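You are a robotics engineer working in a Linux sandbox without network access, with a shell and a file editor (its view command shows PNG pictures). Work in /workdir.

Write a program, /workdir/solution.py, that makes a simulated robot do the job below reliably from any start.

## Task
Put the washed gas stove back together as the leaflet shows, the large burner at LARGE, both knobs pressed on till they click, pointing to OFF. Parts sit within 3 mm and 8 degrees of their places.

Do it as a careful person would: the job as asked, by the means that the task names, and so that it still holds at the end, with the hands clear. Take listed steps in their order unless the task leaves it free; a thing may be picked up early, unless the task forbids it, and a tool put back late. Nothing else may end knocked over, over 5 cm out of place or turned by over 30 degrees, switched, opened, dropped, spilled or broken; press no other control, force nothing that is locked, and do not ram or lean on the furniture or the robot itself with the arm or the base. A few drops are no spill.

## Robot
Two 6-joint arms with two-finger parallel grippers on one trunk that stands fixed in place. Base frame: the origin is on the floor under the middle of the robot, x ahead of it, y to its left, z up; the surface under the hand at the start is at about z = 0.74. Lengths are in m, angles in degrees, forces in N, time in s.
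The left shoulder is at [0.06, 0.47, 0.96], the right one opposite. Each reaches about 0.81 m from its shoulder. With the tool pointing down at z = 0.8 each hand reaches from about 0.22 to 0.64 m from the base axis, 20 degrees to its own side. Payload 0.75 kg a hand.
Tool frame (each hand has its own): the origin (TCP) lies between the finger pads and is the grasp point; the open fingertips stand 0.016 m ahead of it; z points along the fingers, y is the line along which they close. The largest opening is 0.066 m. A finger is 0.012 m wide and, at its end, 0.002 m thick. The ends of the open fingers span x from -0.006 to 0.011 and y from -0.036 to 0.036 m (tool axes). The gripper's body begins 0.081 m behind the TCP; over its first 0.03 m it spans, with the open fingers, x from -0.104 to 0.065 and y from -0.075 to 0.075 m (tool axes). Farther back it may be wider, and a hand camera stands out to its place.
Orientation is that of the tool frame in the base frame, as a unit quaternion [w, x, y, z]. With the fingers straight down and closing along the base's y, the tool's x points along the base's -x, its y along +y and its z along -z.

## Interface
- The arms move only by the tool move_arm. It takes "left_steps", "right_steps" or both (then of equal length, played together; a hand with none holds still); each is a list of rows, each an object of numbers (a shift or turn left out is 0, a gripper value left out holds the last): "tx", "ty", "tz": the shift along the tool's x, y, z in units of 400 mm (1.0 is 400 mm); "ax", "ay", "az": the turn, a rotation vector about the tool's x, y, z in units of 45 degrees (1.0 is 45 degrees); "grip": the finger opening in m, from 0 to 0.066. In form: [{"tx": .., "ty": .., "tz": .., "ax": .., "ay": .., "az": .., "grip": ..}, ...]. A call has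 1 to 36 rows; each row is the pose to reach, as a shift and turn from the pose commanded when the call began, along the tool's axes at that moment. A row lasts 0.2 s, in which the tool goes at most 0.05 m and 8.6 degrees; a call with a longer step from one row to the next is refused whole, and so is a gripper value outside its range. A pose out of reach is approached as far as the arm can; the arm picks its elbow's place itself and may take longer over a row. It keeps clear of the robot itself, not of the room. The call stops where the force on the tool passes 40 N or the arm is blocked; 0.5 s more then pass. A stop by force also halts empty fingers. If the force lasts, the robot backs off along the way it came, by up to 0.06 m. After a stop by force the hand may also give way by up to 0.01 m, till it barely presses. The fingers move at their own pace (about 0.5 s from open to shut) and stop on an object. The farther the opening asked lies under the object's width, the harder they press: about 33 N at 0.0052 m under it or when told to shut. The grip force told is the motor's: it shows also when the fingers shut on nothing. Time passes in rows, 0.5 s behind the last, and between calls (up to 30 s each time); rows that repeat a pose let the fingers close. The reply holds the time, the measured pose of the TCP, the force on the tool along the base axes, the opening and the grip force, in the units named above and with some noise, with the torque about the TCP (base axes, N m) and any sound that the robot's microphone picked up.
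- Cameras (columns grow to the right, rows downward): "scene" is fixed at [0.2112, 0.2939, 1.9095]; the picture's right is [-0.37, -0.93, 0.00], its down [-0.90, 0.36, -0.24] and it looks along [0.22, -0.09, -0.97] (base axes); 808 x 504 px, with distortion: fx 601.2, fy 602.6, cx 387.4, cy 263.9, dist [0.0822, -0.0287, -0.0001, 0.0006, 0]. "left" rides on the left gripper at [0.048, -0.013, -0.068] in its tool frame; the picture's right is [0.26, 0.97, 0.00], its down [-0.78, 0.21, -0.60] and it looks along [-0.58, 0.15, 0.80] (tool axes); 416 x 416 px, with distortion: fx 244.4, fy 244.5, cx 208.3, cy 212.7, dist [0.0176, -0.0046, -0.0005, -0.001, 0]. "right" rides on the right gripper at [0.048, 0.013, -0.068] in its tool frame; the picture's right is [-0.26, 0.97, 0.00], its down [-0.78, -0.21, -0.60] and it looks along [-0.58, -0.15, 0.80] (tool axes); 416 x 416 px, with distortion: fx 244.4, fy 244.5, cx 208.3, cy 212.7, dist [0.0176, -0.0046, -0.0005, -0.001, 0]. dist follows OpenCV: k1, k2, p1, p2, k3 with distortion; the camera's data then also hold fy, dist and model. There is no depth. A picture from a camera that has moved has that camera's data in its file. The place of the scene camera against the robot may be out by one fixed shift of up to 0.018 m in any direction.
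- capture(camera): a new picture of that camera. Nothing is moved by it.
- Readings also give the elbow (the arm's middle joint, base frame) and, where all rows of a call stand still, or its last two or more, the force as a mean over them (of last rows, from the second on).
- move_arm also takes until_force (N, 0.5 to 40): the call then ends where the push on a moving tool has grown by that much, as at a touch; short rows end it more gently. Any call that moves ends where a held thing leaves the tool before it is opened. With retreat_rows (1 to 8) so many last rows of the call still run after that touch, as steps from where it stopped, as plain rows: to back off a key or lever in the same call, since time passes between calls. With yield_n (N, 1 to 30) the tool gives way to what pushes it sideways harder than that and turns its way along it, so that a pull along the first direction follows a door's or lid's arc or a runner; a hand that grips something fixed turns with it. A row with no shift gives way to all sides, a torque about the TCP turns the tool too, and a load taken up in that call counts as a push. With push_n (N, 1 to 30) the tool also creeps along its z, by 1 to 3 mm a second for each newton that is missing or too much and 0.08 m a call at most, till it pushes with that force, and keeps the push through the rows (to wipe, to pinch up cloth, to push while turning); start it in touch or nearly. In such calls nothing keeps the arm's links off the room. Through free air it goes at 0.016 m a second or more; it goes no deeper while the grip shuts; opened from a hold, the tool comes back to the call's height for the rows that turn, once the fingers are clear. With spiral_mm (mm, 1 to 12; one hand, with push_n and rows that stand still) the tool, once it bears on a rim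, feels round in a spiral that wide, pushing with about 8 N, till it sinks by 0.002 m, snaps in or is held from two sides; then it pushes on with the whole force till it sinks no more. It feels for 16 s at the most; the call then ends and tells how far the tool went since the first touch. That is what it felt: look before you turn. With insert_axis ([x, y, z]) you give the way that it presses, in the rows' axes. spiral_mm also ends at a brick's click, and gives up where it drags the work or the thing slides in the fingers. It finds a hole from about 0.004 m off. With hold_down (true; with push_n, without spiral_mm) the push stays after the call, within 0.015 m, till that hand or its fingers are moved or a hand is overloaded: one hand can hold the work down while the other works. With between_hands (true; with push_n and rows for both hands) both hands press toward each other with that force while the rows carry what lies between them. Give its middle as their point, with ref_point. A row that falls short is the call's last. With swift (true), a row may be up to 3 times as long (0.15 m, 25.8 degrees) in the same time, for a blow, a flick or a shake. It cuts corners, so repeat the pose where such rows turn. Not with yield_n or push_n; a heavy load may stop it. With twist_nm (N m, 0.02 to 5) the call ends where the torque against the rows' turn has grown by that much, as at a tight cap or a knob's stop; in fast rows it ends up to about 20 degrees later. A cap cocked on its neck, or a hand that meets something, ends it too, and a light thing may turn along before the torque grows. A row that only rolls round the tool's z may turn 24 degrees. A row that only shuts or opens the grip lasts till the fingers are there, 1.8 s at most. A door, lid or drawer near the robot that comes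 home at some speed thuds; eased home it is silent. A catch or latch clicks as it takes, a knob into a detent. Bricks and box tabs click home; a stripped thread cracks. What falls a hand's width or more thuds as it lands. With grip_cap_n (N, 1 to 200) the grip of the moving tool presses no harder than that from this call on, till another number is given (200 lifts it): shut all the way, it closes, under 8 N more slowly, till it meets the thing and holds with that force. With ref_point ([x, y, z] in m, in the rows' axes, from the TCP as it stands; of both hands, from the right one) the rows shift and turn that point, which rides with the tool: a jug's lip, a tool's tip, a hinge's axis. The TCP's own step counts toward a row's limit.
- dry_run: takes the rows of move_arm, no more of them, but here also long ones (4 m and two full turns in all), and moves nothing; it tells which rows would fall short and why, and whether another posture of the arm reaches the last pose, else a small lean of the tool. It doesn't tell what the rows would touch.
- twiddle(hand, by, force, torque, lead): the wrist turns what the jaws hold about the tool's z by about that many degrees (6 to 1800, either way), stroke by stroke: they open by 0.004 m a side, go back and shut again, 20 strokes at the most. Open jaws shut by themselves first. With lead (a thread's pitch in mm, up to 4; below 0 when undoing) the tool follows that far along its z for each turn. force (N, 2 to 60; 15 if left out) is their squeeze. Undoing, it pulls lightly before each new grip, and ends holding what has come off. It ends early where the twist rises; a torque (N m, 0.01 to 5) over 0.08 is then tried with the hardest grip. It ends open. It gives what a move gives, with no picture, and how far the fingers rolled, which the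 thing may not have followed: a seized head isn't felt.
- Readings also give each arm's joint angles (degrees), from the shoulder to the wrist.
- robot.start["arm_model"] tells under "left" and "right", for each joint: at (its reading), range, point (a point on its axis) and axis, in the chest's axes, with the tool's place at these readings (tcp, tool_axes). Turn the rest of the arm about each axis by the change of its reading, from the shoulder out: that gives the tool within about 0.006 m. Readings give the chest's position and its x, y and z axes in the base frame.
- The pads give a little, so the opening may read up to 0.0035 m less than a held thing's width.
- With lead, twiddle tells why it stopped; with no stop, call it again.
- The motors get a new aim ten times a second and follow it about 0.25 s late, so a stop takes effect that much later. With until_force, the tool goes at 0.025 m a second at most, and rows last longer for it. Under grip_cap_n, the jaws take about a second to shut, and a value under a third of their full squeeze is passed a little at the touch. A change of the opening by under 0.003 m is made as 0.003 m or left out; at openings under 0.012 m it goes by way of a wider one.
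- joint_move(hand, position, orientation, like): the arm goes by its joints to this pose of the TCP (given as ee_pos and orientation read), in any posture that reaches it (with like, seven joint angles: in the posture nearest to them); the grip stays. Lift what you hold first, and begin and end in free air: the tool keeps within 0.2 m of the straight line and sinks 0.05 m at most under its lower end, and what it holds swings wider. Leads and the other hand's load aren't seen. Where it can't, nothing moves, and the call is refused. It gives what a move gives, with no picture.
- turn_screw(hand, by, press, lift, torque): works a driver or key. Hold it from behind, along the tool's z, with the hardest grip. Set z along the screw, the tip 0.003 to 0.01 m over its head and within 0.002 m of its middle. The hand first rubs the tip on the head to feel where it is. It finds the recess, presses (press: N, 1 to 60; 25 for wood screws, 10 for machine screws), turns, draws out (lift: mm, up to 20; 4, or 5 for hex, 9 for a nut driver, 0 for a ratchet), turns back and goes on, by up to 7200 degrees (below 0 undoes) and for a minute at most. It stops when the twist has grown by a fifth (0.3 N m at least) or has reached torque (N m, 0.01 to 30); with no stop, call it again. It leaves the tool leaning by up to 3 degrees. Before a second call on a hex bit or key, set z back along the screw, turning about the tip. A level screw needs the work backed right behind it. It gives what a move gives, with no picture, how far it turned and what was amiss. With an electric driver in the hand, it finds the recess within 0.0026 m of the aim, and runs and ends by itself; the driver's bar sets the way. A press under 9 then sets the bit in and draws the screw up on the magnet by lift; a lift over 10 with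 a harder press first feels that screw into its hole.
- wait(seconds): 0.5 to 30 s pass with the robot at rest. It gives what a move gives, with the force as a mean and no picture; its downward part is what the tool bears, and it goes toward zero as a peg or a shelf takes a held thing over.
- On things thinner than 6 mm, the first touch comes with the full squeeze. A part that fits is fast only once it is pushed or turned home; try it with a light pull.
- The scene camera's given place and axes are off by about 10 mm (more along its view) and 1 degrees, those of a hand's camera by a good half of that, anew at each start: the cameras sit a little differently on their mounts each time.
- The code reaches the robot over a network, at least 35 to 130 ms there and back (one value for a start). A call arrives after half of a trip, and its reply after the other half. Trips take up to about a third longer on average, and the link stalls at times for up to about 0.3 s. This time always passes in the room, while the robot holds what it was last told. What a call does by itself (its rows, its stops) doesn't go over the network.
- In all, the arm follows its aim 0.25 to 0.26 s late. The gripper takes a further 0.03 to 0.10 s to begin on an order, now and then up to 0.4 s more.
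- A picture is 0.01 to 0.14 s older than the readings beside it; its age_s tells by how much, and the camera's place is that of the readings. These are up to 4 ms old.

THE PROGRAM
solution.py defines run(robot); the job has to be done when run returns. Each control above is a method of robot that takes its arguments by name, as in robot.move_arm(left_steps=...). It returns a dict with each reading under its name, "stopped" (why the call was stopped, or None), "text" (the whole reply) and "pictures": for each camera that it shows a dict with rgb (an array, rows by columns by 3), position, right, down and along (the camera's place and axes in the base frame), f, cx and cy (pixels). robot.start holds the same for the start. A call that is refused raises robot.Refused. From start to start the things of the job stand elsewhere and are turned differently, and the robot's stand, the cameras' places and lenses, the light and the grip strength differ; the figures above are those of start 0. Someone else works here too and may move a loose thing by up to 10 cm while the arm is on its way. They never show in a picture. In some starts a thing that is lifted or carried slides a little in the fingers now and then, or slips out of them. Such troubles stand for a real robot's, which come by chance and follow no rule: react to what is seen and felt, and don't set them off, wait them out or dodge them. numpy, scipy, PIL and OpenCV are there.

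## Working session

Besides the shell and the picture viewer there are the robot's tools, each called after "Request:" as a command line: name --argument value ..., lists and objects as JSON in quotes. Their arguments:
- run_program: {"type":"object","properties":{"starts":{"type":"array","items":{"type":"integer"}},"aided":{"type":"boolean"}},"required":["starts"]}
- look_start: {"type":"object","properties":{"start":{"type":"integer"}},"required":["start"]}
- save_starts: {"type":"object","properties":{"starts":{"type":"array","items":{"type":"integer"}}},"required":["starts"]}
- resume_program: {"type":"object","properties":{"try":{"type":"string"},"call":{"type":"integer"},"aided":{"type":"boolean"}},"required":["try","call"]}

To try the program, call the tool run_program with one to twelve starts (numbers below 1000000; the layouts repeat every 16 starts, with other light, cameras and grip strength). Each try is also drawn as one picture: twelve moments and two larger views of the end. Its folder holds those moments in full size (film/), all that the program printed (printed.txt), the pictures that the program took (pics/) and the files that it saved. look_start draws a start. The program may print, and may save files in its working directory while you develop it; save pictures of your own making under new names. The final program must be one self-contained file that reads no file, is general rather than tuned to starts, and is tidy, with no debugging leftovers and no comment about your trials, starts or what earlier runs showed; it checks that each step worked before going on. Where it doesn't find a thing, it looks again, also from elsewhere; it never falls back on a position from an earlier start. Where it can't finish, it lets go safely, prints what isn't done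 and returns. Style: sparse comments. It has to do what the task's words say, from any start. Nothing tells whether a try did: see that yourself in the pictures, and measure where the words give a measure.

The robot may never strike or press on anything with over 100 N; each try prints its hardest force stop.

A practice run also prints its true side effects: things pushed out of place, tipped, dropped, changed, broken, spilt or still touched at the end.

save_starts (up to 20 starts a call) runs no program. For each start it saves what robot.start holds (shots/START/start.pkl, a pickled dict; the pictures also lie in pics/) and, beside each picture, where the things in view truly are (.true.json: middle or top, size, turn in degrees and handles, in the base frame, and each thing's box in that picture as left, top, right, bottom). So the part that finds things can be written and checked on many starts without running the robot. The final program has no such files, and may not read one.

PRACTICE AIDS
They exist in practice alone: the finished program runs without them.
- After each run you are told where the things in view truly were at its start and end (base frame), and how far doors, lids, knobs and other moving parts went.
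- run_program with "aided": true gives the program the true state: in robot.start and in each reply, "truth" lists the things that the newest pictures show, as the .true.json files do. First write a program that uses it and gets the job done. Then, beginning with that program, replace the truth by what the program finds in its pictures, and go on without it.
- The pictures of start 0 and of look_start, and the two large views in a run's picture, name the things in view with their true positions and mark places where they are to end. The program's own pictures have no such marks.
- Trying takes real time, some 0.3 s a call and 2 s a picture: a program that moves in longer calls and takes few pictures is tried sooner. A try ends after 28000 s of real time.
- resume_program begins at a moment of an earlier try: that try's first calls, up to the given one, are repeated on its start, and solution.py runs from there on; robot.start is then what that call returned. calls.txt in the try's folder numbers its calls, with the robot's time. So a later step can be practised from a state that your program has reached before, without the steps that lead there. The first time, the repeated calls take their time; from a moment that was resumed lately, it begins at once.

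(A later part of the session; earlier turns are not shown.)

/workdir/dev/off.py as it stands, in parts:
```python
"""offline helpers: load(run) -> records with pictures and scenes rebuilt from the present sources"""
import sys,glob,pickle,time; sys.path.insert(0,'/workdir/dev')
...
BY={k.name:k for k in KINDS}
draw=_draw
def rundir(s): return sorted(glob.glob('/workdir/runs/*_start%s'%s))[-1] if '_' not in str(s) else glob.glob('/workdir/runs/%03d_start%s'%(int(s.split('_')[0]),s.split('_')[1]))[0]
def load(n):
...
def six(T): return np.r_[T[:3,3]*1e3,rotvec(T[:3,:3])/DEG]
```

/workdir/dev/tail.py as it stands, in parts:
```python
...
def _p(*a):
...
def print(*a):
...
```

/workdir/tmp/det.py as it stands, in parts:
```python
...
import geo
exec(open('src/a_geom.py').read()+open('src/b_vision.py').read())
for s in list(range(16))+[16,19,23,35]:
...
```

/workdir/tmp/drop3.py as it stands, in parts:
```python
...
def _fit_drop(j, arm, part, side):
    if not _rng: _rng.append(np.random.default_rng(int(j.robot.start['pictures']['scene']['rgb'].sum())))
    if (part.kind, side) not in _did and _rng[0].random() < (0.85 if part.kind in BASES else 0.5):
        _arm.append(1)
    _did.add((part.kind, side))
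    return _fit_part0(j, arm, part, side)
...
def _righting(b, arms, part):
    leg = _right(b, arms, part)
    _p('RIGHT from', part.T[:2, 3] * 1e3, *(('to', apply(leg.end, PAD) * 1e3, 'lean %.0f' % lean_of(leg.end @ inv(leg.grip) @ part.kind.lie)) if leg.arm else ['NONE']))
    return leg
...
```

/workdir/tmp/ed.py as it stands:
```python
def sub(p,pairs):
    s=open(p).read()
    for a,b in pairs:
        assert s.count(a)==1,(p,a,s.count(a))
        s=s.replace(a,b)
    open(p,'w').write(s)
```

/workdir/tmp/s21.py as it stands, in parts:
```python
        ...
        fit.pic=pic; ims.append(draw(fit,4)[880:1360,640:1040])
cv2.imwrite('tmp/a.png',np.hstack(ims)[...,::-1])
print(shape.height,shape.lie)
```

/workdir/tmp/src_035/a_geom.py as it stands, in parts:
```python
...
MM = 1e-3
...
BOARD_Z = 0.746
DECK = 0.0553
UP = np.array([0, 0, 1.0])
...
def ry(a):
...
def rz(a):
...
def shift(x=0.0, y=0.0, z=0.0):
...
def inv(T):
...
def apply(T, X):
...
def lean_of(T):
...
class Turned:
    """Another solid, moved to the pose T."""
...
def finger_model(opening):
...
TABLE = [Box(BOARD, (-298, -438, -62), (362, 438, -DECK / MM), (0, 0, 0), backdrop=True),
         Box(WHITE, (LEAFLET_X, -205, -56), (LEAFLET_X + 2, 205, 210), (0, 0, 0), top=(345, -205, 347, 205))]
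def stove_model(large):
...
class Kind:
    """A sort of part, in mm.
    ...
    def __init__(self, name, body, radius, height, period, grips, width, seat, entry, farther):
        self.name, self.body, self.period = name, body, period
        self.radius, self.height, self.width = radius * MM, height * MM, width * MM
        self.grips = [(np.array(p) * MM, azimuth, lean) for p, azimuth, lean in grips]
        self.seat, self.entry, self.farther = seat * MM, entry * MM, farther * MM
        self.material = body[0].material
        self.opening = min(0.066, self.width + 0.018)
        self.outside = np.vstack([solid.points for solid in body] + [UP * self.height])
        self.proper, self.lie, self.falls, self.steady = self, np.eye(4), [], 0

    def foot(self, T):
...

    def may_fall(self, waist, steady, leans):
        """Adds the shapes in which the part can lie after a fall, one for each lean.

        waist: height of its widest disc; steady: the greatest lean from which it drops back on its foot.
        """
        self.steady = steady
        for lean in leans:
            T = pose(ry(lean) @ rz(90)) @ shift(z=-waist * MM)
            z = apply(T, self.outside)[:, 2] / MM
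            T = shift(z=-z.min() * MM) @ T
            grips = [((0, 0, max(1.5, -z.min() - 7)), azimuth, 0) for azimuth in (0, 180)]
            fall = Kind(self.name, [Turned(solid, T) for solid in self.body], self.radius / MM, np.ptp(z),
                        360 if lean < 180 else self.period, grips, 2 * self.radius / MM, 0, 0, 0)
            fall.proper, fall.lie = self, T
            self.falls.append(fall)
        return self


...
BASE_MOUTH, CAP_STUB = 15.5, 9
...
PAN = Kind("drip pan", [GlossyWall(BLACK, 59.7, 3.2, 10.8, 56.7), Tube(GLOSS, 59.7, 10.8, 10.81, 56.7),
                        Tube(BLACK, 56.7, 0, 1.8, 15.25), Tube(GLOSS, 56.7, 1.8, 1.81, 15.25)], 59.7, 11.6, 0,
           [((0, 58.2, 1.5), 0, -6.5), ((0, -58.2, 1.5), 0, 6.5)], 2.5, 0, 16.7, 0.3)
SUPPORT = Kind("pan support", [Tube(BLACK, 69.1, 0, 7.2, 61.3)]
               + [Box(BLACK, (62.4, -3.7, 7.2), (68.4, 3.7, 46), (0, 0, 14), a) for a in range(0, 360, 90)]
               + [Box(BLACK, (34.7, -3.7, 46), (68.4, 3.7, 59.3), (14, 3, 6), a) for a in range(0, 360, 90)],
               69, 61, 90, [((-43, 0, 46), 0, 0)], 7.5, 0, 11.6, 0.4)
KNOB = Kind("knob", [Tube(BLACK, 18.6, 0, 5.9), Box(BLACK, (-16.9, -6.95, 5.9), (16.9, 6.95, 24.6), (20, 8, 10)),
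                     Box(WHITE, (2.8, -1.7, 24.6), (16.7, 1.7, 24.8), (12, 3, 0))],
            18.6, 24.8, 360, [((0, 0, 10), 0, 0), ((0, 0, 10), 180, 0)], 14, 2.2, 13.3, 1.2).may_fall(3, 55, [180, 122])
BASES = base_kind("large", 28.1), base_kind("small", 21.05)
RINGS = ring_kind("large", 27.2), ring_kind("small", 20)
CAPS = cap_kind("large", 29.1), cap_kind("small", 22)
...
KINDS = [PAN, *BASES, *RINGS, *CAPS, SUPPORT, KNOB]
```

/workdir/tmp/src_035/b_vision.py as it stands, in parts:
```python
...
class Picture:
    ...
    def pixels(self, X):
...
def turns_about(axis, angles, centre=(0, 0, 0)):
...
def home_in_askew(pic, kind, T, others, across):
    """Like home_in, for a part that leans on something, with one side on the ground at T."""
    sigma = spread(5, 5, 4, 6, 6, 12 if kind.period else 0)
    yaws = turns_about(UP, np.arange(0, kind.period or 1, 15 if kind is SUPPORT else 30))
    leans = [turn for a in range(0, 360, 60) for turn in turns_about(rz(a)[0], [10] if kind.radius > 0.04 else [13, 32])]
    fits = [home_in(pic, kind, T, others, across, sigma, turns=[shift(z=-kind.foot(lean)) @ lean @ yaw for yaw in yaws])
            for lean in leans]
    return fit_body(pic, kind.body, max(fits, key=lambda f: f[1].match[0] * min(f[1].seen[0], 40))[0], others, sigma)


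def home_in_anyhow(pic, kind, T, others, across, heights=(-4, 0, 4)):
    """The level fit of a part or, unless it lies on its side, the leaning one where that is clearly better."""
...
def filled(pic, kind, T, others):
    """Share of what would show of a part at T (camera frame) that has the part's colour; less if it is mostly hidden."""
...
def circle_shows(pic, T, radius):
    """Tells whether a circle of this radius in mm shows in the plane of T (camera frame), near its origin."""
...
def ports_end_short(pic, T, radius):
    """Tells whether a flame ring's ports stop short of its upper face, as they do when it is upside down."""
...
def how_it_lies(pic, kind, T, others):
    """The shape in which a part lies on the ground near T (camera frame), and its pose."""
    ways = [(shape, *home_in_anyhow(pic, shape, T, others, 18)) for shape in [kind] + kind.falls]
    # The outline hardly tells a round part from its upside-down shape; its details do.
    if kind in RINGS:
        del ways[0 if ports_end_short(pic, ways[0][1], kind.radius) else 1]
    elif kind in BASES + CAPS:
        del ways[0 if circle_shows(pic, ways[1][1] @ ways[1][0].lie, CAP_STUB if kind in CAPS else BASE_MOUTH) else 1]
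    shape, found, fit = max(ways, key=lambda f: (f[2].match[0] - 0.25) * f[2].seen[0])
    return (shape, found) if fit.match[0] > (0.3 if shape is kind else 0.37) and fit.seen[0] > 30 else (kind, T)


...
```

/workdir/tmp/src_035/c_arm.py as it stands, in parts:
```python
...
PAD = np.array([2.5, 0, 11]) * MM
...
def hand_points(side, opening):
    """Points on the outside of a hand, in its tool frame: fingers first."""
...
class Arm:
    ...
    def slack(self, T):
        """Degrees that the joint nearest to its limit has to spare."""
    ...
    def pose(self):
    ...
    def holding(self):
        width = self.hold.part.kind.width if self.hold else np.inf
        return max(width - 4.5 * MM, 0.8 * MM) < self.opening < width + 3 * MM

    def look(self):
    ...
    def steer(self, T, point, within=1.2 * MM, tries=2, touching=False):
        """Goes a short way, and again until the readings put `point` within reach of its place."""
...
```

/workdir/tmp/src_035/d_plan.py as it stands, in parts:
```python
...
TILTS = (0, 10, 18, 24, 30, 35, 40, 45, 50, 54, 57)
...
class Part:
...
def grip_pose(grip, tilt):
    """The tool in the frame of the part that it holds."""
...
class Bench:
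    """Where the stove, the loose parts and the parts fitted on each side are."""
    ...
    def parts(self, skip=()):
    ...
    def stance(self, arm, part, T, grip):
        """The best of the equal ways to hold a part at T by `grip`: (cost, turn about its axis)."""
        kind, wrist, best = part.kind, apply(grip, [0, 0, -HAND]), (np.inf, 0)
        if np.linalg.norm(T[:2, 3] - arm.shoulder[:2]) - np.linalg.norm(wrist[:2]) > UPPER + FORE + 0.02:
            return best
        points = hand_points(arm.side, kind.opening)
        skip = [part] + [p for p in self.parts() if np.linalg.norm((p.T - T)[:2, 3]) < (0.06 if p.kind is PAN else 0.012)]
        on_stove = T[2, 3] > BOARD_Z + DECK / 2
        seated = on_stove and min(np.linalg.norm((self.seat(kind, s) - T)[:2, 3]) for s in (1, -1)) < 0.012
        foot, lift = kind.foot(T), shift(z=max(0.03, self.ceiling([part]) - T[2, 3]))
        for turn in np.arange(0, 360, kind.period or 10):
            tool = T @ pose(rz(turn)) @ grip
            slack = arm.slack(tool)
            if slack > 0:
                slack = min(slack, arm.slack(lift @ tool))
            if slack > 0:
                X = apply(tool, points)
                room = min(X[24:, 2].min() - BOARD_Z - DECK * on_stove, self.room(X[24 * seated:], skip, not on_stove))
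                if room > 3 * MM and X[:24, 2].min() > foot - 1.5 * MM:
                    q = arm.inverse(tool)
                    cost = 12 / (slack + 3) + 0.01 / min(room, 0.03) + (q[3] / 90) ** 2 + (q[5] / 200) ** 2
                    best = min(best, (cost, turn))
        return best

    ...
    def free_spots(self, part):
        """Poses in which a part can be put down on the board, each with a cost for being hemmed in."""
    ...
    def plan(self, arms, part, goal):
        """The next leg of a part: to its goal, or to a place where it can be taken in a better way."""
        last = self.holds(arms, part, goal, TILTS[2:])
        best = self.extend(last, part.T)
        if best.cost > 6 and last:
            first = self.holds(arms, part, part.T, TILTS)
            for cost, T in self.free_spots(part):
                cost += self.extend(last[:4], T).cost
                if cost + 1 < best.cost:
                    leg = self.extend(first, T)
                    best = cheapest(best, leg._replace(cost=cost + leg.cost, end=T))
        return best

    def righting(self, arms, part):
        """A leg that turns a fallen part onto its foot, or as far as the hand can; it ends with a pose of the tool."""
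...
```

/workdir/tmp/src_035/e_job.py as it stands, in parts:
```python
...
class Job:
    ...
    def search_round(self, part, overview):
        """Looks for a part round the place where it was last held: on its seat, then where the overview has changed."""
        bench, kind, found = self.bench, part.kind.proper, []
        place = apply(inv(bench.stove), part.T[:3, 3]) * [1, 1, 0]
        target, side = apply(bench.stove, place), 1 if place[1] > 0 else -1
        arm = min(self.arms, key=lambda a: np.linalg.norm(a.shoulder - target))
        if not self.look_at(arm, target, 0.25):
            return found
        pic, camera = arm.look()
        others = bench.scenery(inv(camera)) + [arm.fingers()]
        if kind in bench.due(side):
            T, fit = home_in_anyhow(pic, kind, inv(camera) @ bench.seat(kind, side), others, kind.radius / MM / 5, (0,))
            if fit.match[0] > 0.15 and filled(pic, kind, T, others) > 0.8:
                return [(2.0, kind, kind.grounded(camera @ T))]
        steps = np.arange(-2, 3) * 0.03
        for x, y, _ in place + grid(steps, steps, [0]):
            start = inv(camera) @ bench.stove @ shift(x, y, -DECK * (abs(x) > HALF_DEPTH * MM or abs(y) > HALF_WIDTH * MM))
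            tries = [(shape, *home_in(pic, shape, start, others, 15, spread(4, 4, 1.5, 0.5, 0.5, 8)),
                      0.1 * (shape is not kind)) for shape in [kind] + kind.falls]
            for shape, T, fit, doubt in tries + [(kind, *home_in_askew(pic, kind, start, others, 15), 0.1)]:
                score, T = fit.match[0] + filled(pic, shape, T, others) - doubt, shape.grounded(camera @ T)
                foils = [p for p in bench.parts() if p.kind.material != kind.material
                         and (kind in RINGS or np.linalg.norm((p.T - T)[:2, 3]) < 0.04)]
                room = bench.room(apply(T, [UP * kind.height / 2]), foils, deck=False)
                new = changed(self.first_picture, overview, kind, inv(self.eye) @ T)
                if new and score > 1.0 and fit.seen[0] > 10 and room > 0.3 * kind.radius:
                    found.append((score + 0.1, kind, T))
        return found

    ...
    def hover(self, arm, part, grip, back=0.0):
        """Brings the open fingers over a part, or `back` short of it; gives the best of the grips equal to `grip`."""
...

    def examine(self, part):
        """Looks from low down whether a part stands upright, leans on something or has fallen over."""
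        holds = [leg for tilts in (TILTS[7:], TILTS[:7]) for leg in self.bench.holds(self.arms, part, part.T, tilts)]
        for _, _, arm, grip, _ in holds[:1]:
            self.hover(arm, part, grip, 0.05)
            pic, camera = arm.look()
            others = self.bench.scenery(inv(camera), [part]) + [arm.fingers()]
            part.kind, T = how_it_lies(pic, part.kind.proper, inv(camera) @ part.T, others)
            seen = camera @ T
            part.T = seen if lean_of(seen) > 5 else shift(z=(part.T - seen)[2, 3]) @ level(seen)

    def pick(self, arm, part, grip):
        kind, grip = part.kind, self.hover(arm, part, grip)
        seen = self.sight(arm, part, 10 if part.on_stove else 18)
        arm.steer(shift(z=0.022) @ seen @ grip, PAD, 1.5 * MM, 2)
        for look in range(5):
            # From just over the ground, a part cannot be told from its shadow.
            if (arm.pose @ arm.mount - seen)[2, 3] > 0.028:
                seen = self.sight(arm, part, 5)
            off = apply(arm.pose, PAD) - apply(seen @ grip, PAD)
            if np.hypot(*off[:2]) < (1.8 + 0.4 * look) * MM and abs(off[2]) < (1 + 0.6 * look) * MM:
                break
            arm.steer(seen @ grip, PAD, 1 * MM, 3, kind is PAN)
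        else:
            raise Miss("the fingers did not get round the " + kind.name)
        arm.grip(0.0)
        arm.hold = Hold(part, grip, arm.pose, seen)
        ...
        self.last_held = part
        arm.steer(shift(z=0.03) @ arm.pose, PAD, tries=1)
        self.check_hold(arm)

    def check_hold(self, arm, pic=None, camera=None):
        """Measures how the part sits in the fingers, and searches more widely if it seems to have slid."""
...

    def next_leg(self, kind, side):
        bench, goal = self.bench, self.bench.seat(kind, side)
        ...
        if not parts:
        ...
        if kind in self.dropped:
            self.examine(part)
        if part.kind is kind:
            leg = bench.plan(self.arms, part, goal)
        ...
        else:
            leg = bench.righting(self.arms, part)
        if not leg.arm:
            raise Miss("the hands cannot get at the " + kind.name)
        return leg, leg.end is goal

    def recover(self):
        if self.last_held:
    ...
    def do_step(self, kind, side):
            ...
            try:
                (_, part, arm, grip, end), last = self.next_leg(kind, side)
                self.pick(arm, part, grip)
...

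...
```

```bash
cd /workdir; cat dev/slips.py | head -40; python3 dev/slips.py 2>&1 | cut -c1-170 | tail -50
```

```text
import sys,pickle,glob; sys.path.insert(0,'/workdir/dev')
from off import *
for d in sys.argv[1:]:
    L,F=pickle.load(open(d+'/log.pkl','rb')); tr=open(d+'/trace.txt').read().split('\n')
    picks=[(int(l[:3]),l[4:]) for l in tr if 'PICK' in l]
    for i,(n,kw,r) in enumerate(L):
        if r.get('stopped') and 'left the tool' in r['stopped']:
            side='left' if 'left_steps' in kw else 'right'; pk=[p for p in picks if p[0]<i][-1]
            shut=max(j for j in range(i) if L[j][0]=='move_arm' and L[j][1].get(side+'_steps',[{}])[-1].get('grip')==0.0)
            name=' '.join(pk[1].split()[1:-4]); p0=np.array(L[shut][2][side+'_ee_pos']); p1=np.array(r[side+'_ee_pos'])
            nxt=[L[j][2] for j in range(i,len(L)) if L[j][0]=='capture' and L[j][1]['camera']=='scene']
            T=[t for t in (nxt[0].get('truth',[]) if nxt else []) if name in t['name']]
            t=min(T,key=lambda t:np.linalg.norm(t['centre'][:2]-p1[:2])) if T else None
            print(d[5:],i,name,side,'t %.1f after grip'%(r['clock']-L[shut][2]['clock']),'moved',((p1-p0)*1e3).round(),'at',p1,'w',r[side+'_gripper_width'],r.get('heard'),'->',t and (t['centre'],t.get('size')))
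```

```bash
cd /workdir; python3 dev/slips.py $(for d in runs/0[12]*_* runs/03*; do [ -f $d/log.pkl ] && [ -f $d/trace.txt ] && grep -q "left the tool" $d/trace.txt && echo $d; done) 2>&1 | sed -e 's/ after grip//' -e 's/ w .*->/ ->/' -e 's/burner //;s/flame //' -e 's/\], \[.*/]/' | cut -c1-150; grep -l "left the tool" runs/02[6-9]*/printed.txt | wc -l;  ls -d runs/0[12]*_* runs/03* | wc -l
```

```text
019_start115 374 large cap left t 3.9 moved [ 4. -0. 80.] at [0.42 0.39 0.85] -> ([0.42, 0.386, 0.754]
019_start116 50 drip pan left t 6.7 moved [ 2.  1. 72.] at [0.45 0.37 0.84] -> ([0.409, 0.368, 0.752]
019_start118 50 drip pan left t 8.6 moved [ 33. -68.  96.] at [0.53 0.43 0.87] -> ([0.471, 0.511, 0.752]
019_start118 182 large ring left t 4.9 moved [ 12.   3. 113.] at [0.43 0.2  0.88] -> ([0.416, 0.205, 0.752]
019_start118 335 pan support right t 6.3 moved [ -4.  21. 136.] at [ 0.61 -0.17  0.95] -> ([0.597, -0.186, 0.776]
019_start118 427 knob left t 14.5 moved [ 56. 464.  76.] at [0.49 0.48 0.85] -> ([0.491, 0.485, 0.758]
020_start125 78 large base left t 5.7 moved [-3.  1. 86.] at [0.42 0.01 0.86] -> ([0.414, 0.006, 0.761]
020_start125 277 small ring left t 3.9 moved [-1. -1. 73.] at [ 0.43 -0.02  0.84] -> ([0.429, -0.028, 0.752]
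020_start125 296 small ring left t 5.2 moved [-0.  1. 76.] at [ 0.43 -0.02  0.84] -> ([0.434, -0.021, 0.752]
020_start125 399 pan support left t 3.9 moved [-5.  1. 57.] at [0.64 0.54 0.87] -> ([0.67, 0.563, 0.776]
020_start130 412 pan support left t 4.2 moved [-1.  3. 84.] at [ 0.36 -0.04  0.9 ] -> ([0.362, -0.051, 0.776]
020_start131 367 small cap left t 6.0 moved [ 3. -1. 92.] at [0.54 0.53 0.86] -> ([0.55, 0.534, 0.754]
021_start153 258 small cap right t 1.6 moved [-1.  1. 31.] at [ 0.29 -0.26  0.8 ] -> ([0.288, -0.256, 0.754]
022_start161 162 drip pan left t 8.2 moved [-8.  2. 48.] at [0.55 0.07 0.88] -> ([0.619, 0.101, 0.821]
022_start168 225 small ring left t 1.8 moved [ 2. -1. 31.] at [0.33 0.05 0.8 ] -> ([0.327, 0.055, 0.752]
023_start177 76 drip pan left t 2.2 moved [-1.  0. 28.] at [ 0.33 -0.13  0.8 ] -> ([0.382, -0.133, 0.752]
023_start177 287 small cap left t 4.0 moved [-1. -0. 95.] at [0.31 0.08 0.87] -> ([0.301, 0.085, 0.754]
023_start180 254 large cap left t 1.7 moved [ 3. -2. 34.] at [0.32 0.21 0.8 ] -> ([0.323, 0.208, 0.754]
023_start183 46 drip pan left t 1.6 moved [ 1.  0. 30.] at [0.48 0.5  0.8 ] -> ([0.42, 0.521, 0.752]
024_start197 193 large base right t 1.5 moved [-1. -0. 27.] at [ 0.5  -0.19  0.81] -> ([0.503, -0.185, 0.761]
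024_start197 350 large cap left t 2.1 moved [ 2.  0. 32.] at [0.32 0.33 0.8 ] -> ([0.325, 0.335, 0.754]
024_start197 423 pan support left t 8.2 moved [ -24. -248.  121.] at [0.55 0.26 0.93] -> ([0.576, 0.24, 0.84]
025_start200 156 small base left t 5.2 moved [-0. -0. 75.] at [ 0.39 -0.    0.86] -> ([0.393, -0.001, 0.761]
025_start206 104 large base left t 2.4 moved [ 1. -1. 30.] at [ 0.42 -0.07  0.81] -> ([0.42, -0.073, 0.761]
030_start5600 103 large ring left t 2.0 moved [-1.  1. 25.] at [0.41 0.11 0.79] -> ([0.418, 0.113, 0.752]
030_start5600 168 small cap left t 11.1 moved [ 28.  10. 107.] at [0.34 0.17 0.88] -> ([0.372, 0.213, 0.754]
030_start5601 188 small cap right t 5.9 moved [-2. -2. 96.] at [0.31 0.08 0.87] -> ([0.306, 0.122, 0.754]
033_start5610 92 drip pan left t 7.0 moved [-1.  1. 74.] at [ 0.36 -0.13  0.85] -> ([0.399, -0.134, 0.752]
033_start5610 274 small base left t 9.4 moved [ 66. -42. 107.] at [0.52 0.13 0.88] -> ([0.427, 0.145, 0.763]
035_start5618 738 knob left t 1.9 moved [ 1.  1. 30.] at [0.62 0.05 0.89] -> ([0.315, 0.051, 0.758]
035_start5618 806 knob right t 5.6 moved [ -8.   1. 126.] at [ 0.6  -0.27  0.93] -> ([0.315, 0.051, 0.758]
035_start5620 249 large ring left t 6.7 moved [122.  -2. 120.] at [0.45 0.05 0.89] -> ([0.436, 0.055, 0.752]
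035_start5620 333 large cap left t 2.1 moved [ 2.  0. 31.] at [0.32 0.21 0.8 ] -> ([0.319, 0.214, 0.754]
035_start5620 407 small cap right t 4.3 moved [ -2.  -0. 101.] at [ 0.62 -0.25  0.87] -> ([0.619, -0.248, 0.754]
7
97
```

```bash
cd /workdir; f(){ grep -A$3 "^ *$2 DROP" runs/035_start$1/trace.txt | sed 's/survey.*//' | cut -c1-150; echo; }; f 5616 470 7; f 5619 765 7;  f 5618 1106 7; grep -a "DROP knob" runs/035_start5618/trace.txt; grep -B1 -A12 "^1[0-9][0-9][0-9] DROP" runs/035_start5618/trace.txt | sed 's/survey.*//' | cut -c1-150 | head -20;  grep -A70 "^185 DROP" runs/035_start5619/trace.txt | grep -e EXAM -e RIGHT -e Trying -e SEARCH | cut -c1-150
```

```text
470 DROP knob [504.6 273.8 886. ]
Trying again: dropped
477 SEARCH knob [504.6 273.8 886. ] [(1.47, [540.0, 264.0, 801.0])]
477 
Trying again: the hands cannot get at the knob
484 SEARCH knob [504.6 273.8 886. ] [(1.41, [540.0, 264.0, 801.0])]
484 
Trying again: the hands cannot get at the knob

765 DROP knob [571.6  42.5 891.3]
Trying again: dropped
771 
Trying again: the hands cannot get at the knob
772 
Trying again: the hands cannot get at the knob
773 
Trying again: the hands cannot get at the knob


968 DROP knob [374.6 213.7 886.8]
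1105 DROP knob [468.6  50.2 889.3]
1103   hold [ 0.4  0.1  1.1  0.  -1.   0.1] lean 0.6 w 14.1 m 0.76
1105 DROP knob [468.6  50.2 889.3]
Trying again: dropped
1114 SEARCH knob [468.6  50.2 889.3] [(1.68, [439.0, 67.0, 746.0])]
1132 
Trying again: the hands cannot get at the knob
1141 SEARCH knob [468.6  50.2 889.3] [(1.65, [438.0, 68.0, 746.0])]
1159 
Trying again: the hands cannot get at the knob
1168 SEARCH knob [468.6  50.2 889.3] [(1.63, [440.0, 66.0, 746.0])]
1186 
Trying again: the hands cannot get at the knob
1195 SEARCH knob [468.6  50.2 889.3] [(1.7, [439.0, 67.0, 746.0])]
1213 
Trying again: dropped
194 SEARCH large burner base [532.  -42.2 836.8] []
202   EXAMINE large burner base -> 2 lean 0 [ 388.8 -156.3  746.3] 
202 RIGHT from [ 388.8 -156.3] to [464.1 -66.6 766.8] lean 0
Trying again: the large burner base is not where it was
213 SEARCH large burner base [532.  -42.2 836.8] []
221   EXAMINE large burner base -> 2 lean 0 [ 388.9 -156.6  746.6] 
221 RIGHT from [ 388.9 -156.6] to [464.1 -66.6 766.8] lean 0
Trying again: the large burner base is not where it was
232 SEARCH large burner base [532.  -42.2 836.8] []
240   EXAMINE large burner base -> 2 lean 0 [ 389.1 -156.3  746.5] 
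240 RIGHT from [ 389.1 -156.3] to [464.1 -66.6 766.8] lean 0
Trying again: the large burner base is not where it was
251 SEARCH large burner base [532.  -42.2 836.8] []
267   EXAMINE large burner base -> 2 lean 0 [ 389.1 -156.8  746.7] 
267 RIGHT from [ 389.1 -156.8] to [464.1 -66.6 766.8] lean 0
Trying again: the large burner base is not where it was
278 SEARCH large burner base [532.  -42.2 836.8] []
294   EXAMINE large burner base -> 2 lean 0 [ 388.8 -156.6  746.5] 
294 RIGHT from [ 388.8 -156.6] to [464.1 -66.6 766.8] lean 0
Trying again: the large burner base is not where it was
305 SEARCH large burner base [532.  -42.2 836.8] []
313   EXAMINE large burner base -> 2 lean 0 [ 389.  -156.2  746.3] 
313 RIGHT from [ 389.  -156.2] to [464.1 -66.6 766.8] lean 0
Trying again: the large burner base is not where it was
324 SEARCH large burner base [532.  -42.2 836.8] []
346   EXAMINE large burner base -> 2 lean 0 [ 388.6 -155.4  745.5] 
346 RIGHT from [ 388.6 -155.4] to [464.1 -66.6 766.8] lean 0
Trying again: the large burner base is not where it was
357 SEARCH large burner base [532.  -42.2 836.8] []
365   EXAMINE large burner base -> 0 lean 33 [ 378.3 -154.2  756.2] 
Trying again: the large burner base is not where it was
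381 SEARCH large burner base [532.  -42.2 836.8] []
389   EXAMINE large burner base -> 0 lean 33 [ 378.2 -154.7  756.5] 
Trying again: the large burner base is not where it was
409 SEARCH large burner base [532.  -42.2 836.8] []
425   EXAMINE large burner base -> 1 lean 0 [ 384.4 -146.2  744.8] 
425 RIGHT from [ 384.4 -146.2] to [463.1  -2.8 773.6] lean 76
```

```bash
cd /workdir; cat > tmp/s22.py <<'EOF'
"""how_it_lies offline on logged EXAMINE pictures: s22.py RUN_START:call ..."""
import sys; sys.path.insert(0,'/workdir/dev')
from off import *
ims=[]
for a in sys.argv[1:]:
    run,c=a.split(':'); c=int(c); d=rundir(run); L,F=pickle.load(open(d+'/log.pkl','rb')); f=[f for f in F if f['call']==c][0]
    l=[l for l in open(d+'/trace.txt') if l.split()[0]==str(c) and 'EXAMINE' in l][0]
    kind=BY[l[l.index('EXAMINE')+8:l.index(' ->')]]; camera=f['cam']; pic=Picture(list(L[c][2]['pictures'].values())[0]); sc=f['scene'][1:]
    others=[(stove_model(1) if i==0 else TABLE if i==1 else finger_model(f['arm'][1]) if i==len(sc)-1 else BY[n].body,T) for i,(n,T) in enumerate(sc)]
    at=np.array(l[l.index('[')+1:l.index(']')].split(),float)*1e-3
    t=min([t for t in L[c][2]['truth'] if kind.name in t['name']],key=lambda t:np.linalg.norm(t['centre'][:2]-at[:2]))
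    G=inv(camera)@shift(*t['centre'][:2],BOARD_Z+DECK*(at[2]>0.79)); print(a,t['centre'],t.get('tilt'),inv(G)[:3,3])
    for shape in [kind]+kind.falls:
        T,fit=home_in_anyhow(pic,shape,G,others,18)
        print('  %.2f/%d'%(fit.match[0],fit.seen[0]),six(inv(G)@T),circle_shows(pic,T@shape.lie,BASE_MOUTH),'filled %.2f'%filled(pic,shape,T,others))
        fit.pic=pic; u,v=(831-2*pic.pixels(G[:3,3])).astype(int); ims.append(np.pad(draw(fit),((160,160),(160,160),(0,0)))[v:v+320,u:u+320])
cv2.imwrite('tmp/a.png',np.vstack([np.hstack(ims[i:i+3]) for i in range(0,len(ims),3)])[...,::-1])
EOF
export OMP_NUM_THREADS=1 OPENBLAS_NUM_THREADS=1; python3 tmp/s22.py 035_5619:202 035_5619:425
```

```text
035_5619:202 [0.386, -0.145, 0.761] 180 [ 0.07 -0.1   0.11]
  0.20/119 [ 1.24 -9.33 -2.76  0.13  0.05  0.  ] False filled 0.56
  0.64/73 [-3.47  1.85  1.66  0.02 -0.41  0.  ] False filled 0.61
  0.42/73 [  2.74 -11.17   0.1   -0.1    0.03  92.59] False filled 0.64
035_5619:425 [0.386, -0.146, 0.761] 180 [-0.09  0.09  0.11]
  0.28/160 [ 8.23 -0.41 -1.87  0.17  0.25 -0.  ] False filled 0.68
  0.83/114 [-1.59 -0.27 -1.21 -0.15 -0.14 -0.  ] True filled 0.84
  0.23/165 [-1.25 13.7   0.65 -0.03 -0.04 45.62] False filled 0.76
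```

View /workdir/tmp/a.png

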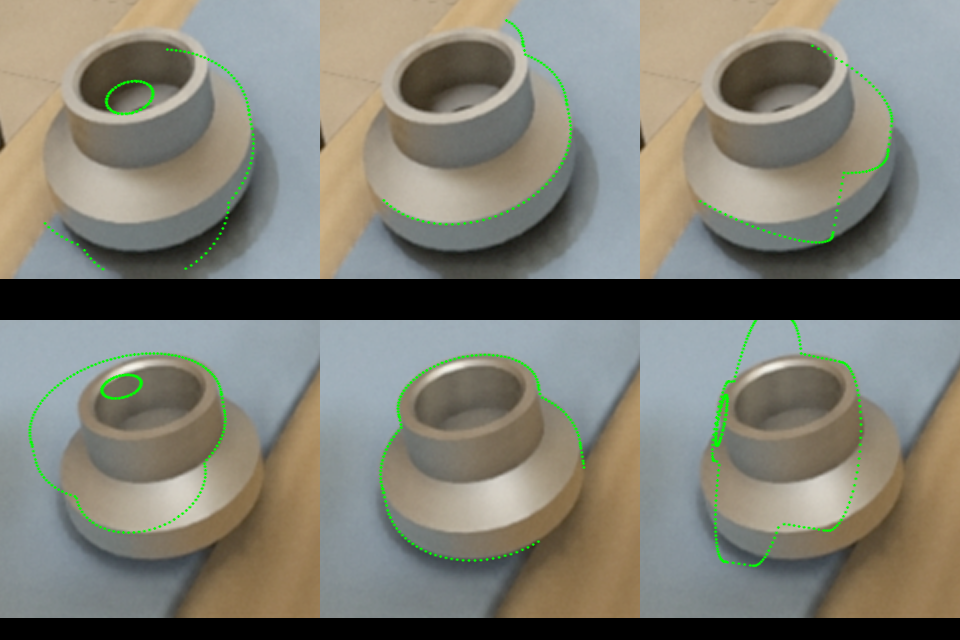

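```bash
cd /workdir; python3 - <<'EOF'
import sys; sys.path.insert(0,'tmp')
from ed import sub
sub('src/a_geom.py',[("""        self.proper, self.lie, self.falls, self.steady = self, np.eye(4), [], 0
""","""        self.proper, self.anyhow, self.lie, self.falls, self.steady = self, self, np.eye(4), [], 0
"""),
('''    def may_fall(self, waist, steady, leans):
        """Adds the shapes in which the part can lie after a fall, one for each lean.

        waist: height of its widest disc; steady: the greatest lean from which it drops back on its foot.
        """
        self.steady = steady
        for lean in leans:
            T = pose(ry(lean) @ rz(90)) @ shift(z=-waist * MM)
            z = apply(T, self.outside)[:, 2] / MM
            T = shift(z=-z.min() * MM) @ T
            grips = [((0, 0, max(1.5, -z.min() - 7)), azimuth, 0) for azimuth in (0, 180)]
            fall = Kind(self.name, [Turned(solid, T) for solid in self.body], self.radius / MM, np.ptp(z),
                        360 if lean < 180 else self.period, grips, 2 * self.radius / MM, 0, 0, 0)
            fall.proper, fall.lie = self, T
            self.falls.append(fall)
        return self
''','''    def lying(self, R, waist, step):
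        """The shape of the part on the ground when turned by R, with a grip across its waist every `step` degrees."""
        T = pose(R) @ shift(z=-waist * MM)
        z, r = apply(T, self.outside)[:, 2] / MM, self.radius / MM
        T, period = shift(z=-z.min() * MM) @ T, 360 if abs(R[2, 2]) < 0.99 else self.period
        grips = [((0, 0, max(1.5, -z.min() - 7)), azimuth, 0) for azimuth in range(0, period or 1, step)]
        shape = Kind(self.name, [Turned(solid, T) for solid in self.body], r, np.ptp(z), period, grips, 2 * r, 0, 0, 0)
        shape.proper, shape.lie = self, T
        return shape

    def may_fall(self, waist, steady, leans):
        """Adds a shape for each lean at which the part can lie, and to each a twin that is gripped from any side.

        waist: height of its widest disc; steady: the greatest lean from which it drops back on its foot.
        """
        self.steady, self.falls = steady, [self.lying(ry(lean) @ rz(90), waist, 180) for lean in leans]
        for shape in [self] + self.falls:
            shape.anyhow = self.lying(shape.lie[:3, :3], waist, 30) if shape.period else shape
        return self
''')])
sub('src/b_vision.py',[("""turns_about(rz(a)[0], [10] if kind.radius > 0.04 else [13, 32])]""","""turns_about(rz(a)[0], (11, 33))]"""),
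("""    # The outline hardly tells a round part from its upside-down shape; its details do.
    if kind in RINGS:
        del ways[0 if ports_end_short(pic, ways[0][1], kind.radius) else 1]
    elif kind in BASES + CAPS:
        del ways[0 if circle_shows(pic, ways[1][1] @ ways[1][0].lie, CAP_STUB if kind in CAPS else BASE_MOUTH) else 1]
""","""    # Where the outline does not tell a round part from its upside-down shape, its details do.
    if kind in RINGS:
        del ways[0 if ports_end_short(pic, ways[0][1], kind.radius) else 1]
    elif kind in BASES + CAPS:
        if circle_shows(pic, ways[1][1] @ ways[1][0].lie, CAP_STUB if kind in CAPS else BASE_MOUTH):
            del ways[0]
        elif ways[1][2].match[0] < ways[0][2].match[0] + 0.35:
            del ways[1]
""")])
sub('src/c_arm.py',[("""        width = self.hold.part.kind.width if self.hold else np.inf
        return max(width - 4.5 * MM, 0.8 * MM) < self.opening < width + 3 * MM
""","""        kind = self.hold and self.hold.part.kind
        return kind and max(kind.width - 4.5 * MM if kind is kind.proper else 0, 0.8 * MM) < self.opening < kind.width + 3 * MM
""")])
sub('src/e_job.py',[("""                foils = [p for p in bench.parts() if p.kind.material != kind.material
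                         and (kind in RINGS or np.linalg.norm((p.T - T)[:2, 3]) < 0.04)]
                room = bench.room(apply(T, [UP * kind.height / 2]), foils, deck=False)
""","""                unlike = [p for p in bench.parts() if p.kind is not kind and kind in (*RINGS, SUPPORT)
                          or p.kind.material != kind.material and np.linalg.norm((p.T - T)[:2, 3]) < 0.04]
                room = bench.room(apply(T, [UP * kind.height / 2]), unlike, deck=False)
"""),
('''    def examine(self, part):
        """Looks from low down whether a part stands upright, leans on something or has fallen over."""
        holds = [leg for tilts in (TILTS[7:], TILTS[:7]) for leg in self.bench.holds(self.arms, part, part.T, tilts)]
        for _, _, arm, grip, _ in holds[:1]:
            self.hover(arm, part, grip, 0.05)
''','''    def examine(self, part, view):
        """Looks from low down whether a part stands upright, leans on something or has fallen over."""
        probe = Part(part.kind.anyhow, part.T)
        holds = self.bench.holds(self.arms, probe, part.T, TILTS[7:]) or self.bench.holds(self.arms, probe, part.T, TILTS)
        if holds:
            _, _, arm, grip, _ = holds[view % len(holds)]
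            self.hover(arm, probe, grip, 0.05)
'''),
("""        arm.steer(shift(z=0.03) @ arm.pose, PAD, tries=1)
        self.check_hold(arm)
""","""        arm.steer(shift(z=0.03) @ arm.pose, PAD, tries=1)
        if kind is kind.proper:
            self.check_hold(arm)
"""),
("def next_leg(self, kind, side):","def next_leg(self, kind, side, attempt):"),
("self.examine(part)\n","self.examine(part, attempt // 2)\n"),
("""            leg = bench.righting(self.arms, part)
        if not leg.arm:
""","""            leg = bench.righting(self.arms, part)
        if not leg.arm and kind in self.dropped and part.kind.anyhow is not part.kind:
            part.kind = part.kind.anyhow
            leg = bench.righting(self.arms, part)
        if not leg.arm:
"""),
("self.next_leg(kind, side)","self.next_leg(kind, side, attempt)"),
])
EOF
cat > tmp/r2.py <<'EOF'
import sys; sys.path.insert(0,'/workdir/dev')
from off import *
class A(Arm):
    def __init__(s,name):
        s.name,s.side=name,1 if name=='left' else -1; s.shoulder=np.array([0.06,0.47*s.side,0.96]); s.offsets=np.zeros(6); s.hold=None
arms=[A('left'),A('right')]
for k in KINDS:
    for f in [k]+k.falls:
        if f.anyhow is not f: print(k.name,round(lean_of(f.lie)),f.lie[:3,3]*1e3,f.anyhow.lie[:3,3]*1e3,f.anyhow.grips[0][0]*1e3,len(f.grips),len(f.anyhow.grips))
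for run,xy,z in (('035_5616',(.538,.256),BOARD_Z+DECK),('035_5619',(.535,.011),BOARD_Z),('035_5618',(.432,.056),BOARD_Z)):
    s=pickle.load(open(rundir(run)+'/snap.pkl','rb'))[-1]
    for shape in (KNOB,KNOB.falls[1]):
      out=[]
      for yaw in range(0,180,45):
        b=Bench(s['stove'],s['large']); b.fitted={k:[Part(BY[n_],T) for n_,T in v] for k,v in s['fitted'].items()}
        p=Part(shape,pose(rz(yaw),(*xy,z))); b.loose=[p]; t=time.time(); n=len(b.holds(arms,p,p.T,TILTS))
        p.kind=shape.anyhow; t=time.time(); leg=b.righting(arms,p)
        out.append('%d/'%n+('c%.0f t%.0f l%.0f'%(leg.cost,180-lean_of(leg.grip),lean_of(leg.end@inv(leg.grip)@shape.lie)) if leg.arm else 'NONE')+' %.0fs'%(time.time()-t))
      print(run,round(lean_of(shape.lie)),out)
EOF
export OMP_NUM_THREADS=1 OPENBLAS_NUM_THREADS=1; python3 tmp/r2.py & python3 tmp/s19.py 035_5614:508 035_5620:524 035_5620:552 | cut -c1-200; wait
```

```text
large burner base 64 [-18.51   0.    17.61] [-18.51   0.    17.61] [ 0.    0.   19.65] 2 12
small burner base 85 [-20.53   0.    19.53] [-20.53   0.    19.53] [ 0.    0.   14.24] 2 12
large flame ring 90 [-6.4   0.   27.19] [-6.4   0.   27.19] [ 0.    0.   20.19] 2 12
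small flame ring 90 [-6.4   0.   19.99] [-6.4   0.   19.99] [ 0.    0.   12.99] 2 12
knob 0 [0. 0. 0.] [0. 0. 0.] [0.  0.  1.5] 2 12
knob 180 [-0.   0.  24.8] [-0.   0.  24.8] [ 0.   0.  14.8] 2 12
knob 122 [-2.54  0.   18.93] [-2.54  0.   18.93] [ 0.    0.   10.34] 2 12
035_5616 0 ['9/c4 t18 l8 1s', '0/c4 t10 l10 1s', '0/c4 t18 l8 1s', '0/c4 t10 l10 1s']
035_5616 122 ['10/c61 t0 l77 1s', '0/c25 t18 l53 2s', '0/c66 t45 l90 2s', '0/c27 t57 l54 2s']
035_5619 0 ['0/NONE 0s', '0/NONE 0s', '0/NONE 0s', '0/NONE 0s']
035_5619 122 ['0/NONE 0s', '0/NONE 0s', '0/NONE 0s', '0/NONE 0s']
035_5618 0 ['19/c3 t18 l8 2s', '11/c4 t18 l8 2s', '0/c3 t18 l8 1s', '3/c4 t18 l8 1s']
035_5618 122 ['19/c24 t10 l52 3s', '7/c59 t10 l73 2s', '0/c59 t30 l74 3s', '1/c13 t50 l39 3s']
035_5614:508 pan support true [0.632, -0.05, 0.84] tilt 7 | [(1.72, [635.0, -51.0, 803.0])]  152s
035_5620:524 pan support true [0.645, -0.223, 0.811] tilt 35 | [(1.81, [648.0, -223.0, 746.0])]  151s
035_5620:552 pan support true [0.645, -0.223, 0.811] tilt 35 | [(1.77, [647.0, -223.0, 746.0])]  136s
```

```bash
cd /workdir; python3 - <<'EOF'
import sys; sys.path.insert(0,'tmp')
from ed import sub
sub('src/a_geom.py',[('''    def lying(self, R, waist, step):
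        """The shape of the part on the ground when turned by R, with a grip across its waist every `step` degrees."""
''','''    def lying(self, R, waist, step, short=0):
        """The part on the ground when turned by R, with a grip every `step` degrees, `short` of its middle."""
'''),
("grips = [((0, 0, max(1.5, -z.min() - 7)), azimuth, 0) for azimuth in range(0, period or 1, step)]",
 "grips = [(rz(a) @ (-short, 0, max(1.5, -z.min() - 7)), a, 0) for a in range(0, period or 1, step)]"),
("self.lying(shape.lie[:3, :3], waist, 30)","self.lying(shape.lie[:3, :3], waist, 30, 4)")])
sub('src/d_plan.py',[("            for cost, T in self.free_spots(part):\n                cost +=","            for cost, T in self.free_spots(part) if first else ():\n                cost +=")])
s=open('tmp/drop3.py').read()
s=s.replace("(0.85 if part.kind in BASES else 0.5)","{KNOB: 1.0, SUPPORT: 0.7, PAN: 0.5}.get(part.kind, 0.3)")
s=s.replace("_p('RIGHT from',","_p('RIGHT', 'anyhow' * (len(part.kind.grips) > 2), 'from',")
open('tmp/drop4.py','w').write(s)
EOF
export OMP_NUM_THREADS=1 OPENBLAS_NUM_THREADS=1; python3 tmp/r2.py | tail -6; rm -rf tmp/src_036; cp -r src tmp/src_036; dev/build.sh dev tmp/drop4.py
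```

```text
035_5616 0 ['9/c3 t10 l10 0s', '0/c4 t18 l8 0s', '0/c3 t10 l10 0s', '0/c4 t18 l8 0s']
035_5616 122 ['10/c61 t0 l72 1s', '0/c58 t10 l68 1s', '0/c66 t45 l87 2s', '0/c17 t30 l51 1s']
035_5619 0 ['0/NONE 0s', '0/NONE 0s', '0/NONE 0s', '0/NONE 0s']
035_5619 122 ['0/NONE 0s', '0/NONE 0s', '0/NONE 0s', '0/NONE 0s']
035_5618 0 ['19/c3 t18 l8 1s', '11/c3 t18 l8 1s', '0/c3 t18 l8 1s', '3/c3 t18 l8 1s']
035_5618 122 ['19/c25 t10 l52 1s', '7/c62 t0 l77 1s', '0/c58 t30 l71 2s', '1/c13 t50 l35 2s']
1915 solution.py
```

```bash
cd /workdir; sed -i 's/waist, 30, 4)/waist, 30, 7)/' src/a_geom.py; export OMP_NUM_THREADS=1 OPENBLAS_NUM_THREADS=1; python3 tmp/r2.py | tail -4; rm -rf tmp/src_036; cp -r src tmp/src_036; dev/build.sh dev tmp/drop4.py
```

```text
035_5619 0 ['0/NONE 0s', '0/NONE 0s', '0/NONE 0s', '0/NONE 0s']
035_5619 122 ['0/NONE 0s', '0/NONE 0s', '0/NONE 0s', '0/NONE 0s']
035_5618 0 ['19/c3 t18 l8 1s', '11/c3 t18 l8 1s', '0/c3 t18 l8 1s', '3/c3 t18 l8 1s']
035_5618 122 ['19/c59 t0 l72 1s', '7/c62 t0 l77 2s', '0/c58 t30 l71 1s', '1/c13 t50 l35 2s']
1915 solution.py
```

```bash
cd /workdir; cat > tmp/r3.py <<'EOF'
exec(open('tmp/r2.py').read().split('for k in KINDS')[0])
s=pickle.load(open(rundir('035_5619')+'/snap.pkl','rb'))[-1]
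b=Bench(s['stove'],s['large']); b.fitted={k:[Part(BY[n_],T) for n_,T in v] for k,v in s['fitted'].items()}
p=Part(KNOB.falls[1].anyhow,pose(rz(0),(.535,.011,BOARD_Z))); b.loose=[p]
print(apply(inv(b.stove),p.T[:3,3])*1e3)
for arm in arms:
  for g in (0,1,2,11,10):
    out=[]
    for tilt in (10,24,35,45,54):
        tool=p.T@grip_pose(p.kind.grips[g],tilt); X=apply(tool,hand_points(arm.side,p.kind.opening))
        out.append('%d: s%.0f/%.0f f%.0f b%.0f'%(tilt,arm.slack(tool),arm.slack(shift(z=.14)@tool),b.room(X[:24],[p])*1e3,b.room(X[24:],[p])*1e3))
    print(arm.name,p.kind.grips[g][1],out)
EOF
python3 tmp/r3.py
```

```text
[-125.96 -134.11  -55.3 ]
left 0 ['10: s-13/-13 f-3 b24', '24: s-2/-13 f3 b43', '35: s5/15 f2 b56', '45: s7/20 f2 b52', '54: s7/21 f2 b65']
left 30 ['10: s-13/-13 f-19 b24', '24: s-13/-13 f-14 b36', '35: s-13/-13 f-12 b38', '45: s-14/-13 f-12 b45', '54: s-16/-13 f-12 b42']
left 60 ['10: s-13/-13 f-27 b29', '24: s-13/-13 f-26 b23', '35: s-13/-13 f-25 b24', '45: s-14/-13 f-24 b30', '54: s-16/-13 f-23 b32']
left 330 ['10: s-13/-13 f-19 b26', '24: s8/14 f-15 b36', '35: s14/26 f-12 b33', '45: s2/15 f-13 b41', '54: s-0/4 f-12 b42']
left 300 ['10: s-13/-13 f-28 b16', '24: s8/13 f-27 b29', '35: s14/26 f-26 b24', '45: s4/16 f-25 b11', '54: s4/7 f-24 b-3']
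right 0 ['10: s-13/-13 f-3 b24', '24: s-13/-13 f3 b43', '35: s-1/-13 f2 b56', '45: s2/14 f2 b52', '54: s2/16 f2 b65']
right 30 ['10: s-13/-13 f-19 b24', '24: s3/-7 f-14 b36', '35: s11/22 f-12 b38', '45: s5/18 f-12 b45', '54: s3/7 f-12 b42']
right 60 ['10: s-13/-13 f-27 b29', '24: s3/-6 f-26 b36', '35: s11/22 f-25 b24', '45: s4/18 f-24 b30', '54: s2/6 f-23 b35']
right 330 ['10: s-13/-13 f-19 b26', '24: s-13/-13 f-15 b36', '35: s-13/-13 f-12 b33', '45: s-14/-13 f-13 b41', '54: s-16/-13 f-12 b42']
right 300 ['10: s-13/-13 f-28 b16', '24: s-13/-13 f-27 b20', '35: s-13/-13 f-26 b24', '45: s-14/-13 f-25 b11', '54: s-15/-13 f-24 b-3']
```

```bash
cd /workdir; python3 - <<'EOF'
import sys; sys.path.insert(0,'tmp')
from ed import sub
sub('src/d_plan.py',[("if room > 3 * MM and X[:24, 2].min()","if room > (3 if kind is kind.proper else 0.5) * MM and X[:24, 2].min()")])
EOF
export OMP_NUM_THREADS=1 OPENBLAS_NUM_THREADS=1; python3 tmp/r2.py | tail -4; rm -rf tmp/src_036; cp -r src tmp/src_036; dev/build.sh dev tmp/drop4.py
```

```text
035_5619 0 ['0/c9 t35 l10 1s', '0/NONE 0s', '0/c9 t35 l10 1s', '0/NONE 0s']
035_5619 122 ['0/c74 t30 l107 0s', '0/NONE 0s', '0/c68 t57 l81 2s', '0/NONE 0s']
035_5618 0 ['19/c3 t18 l8 1s', '11/c3 t18 l8 1s', '0/c3 t18 l8 1s', '3/c3 t18 l8 1s']
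035_5618 122 ['19/c59 t0 l72 1s', '9/c62 t0 l77 1s', '0/c58 t30 l71 1s', '1/c13 t50 l35 2s']
1915 solution.py
```

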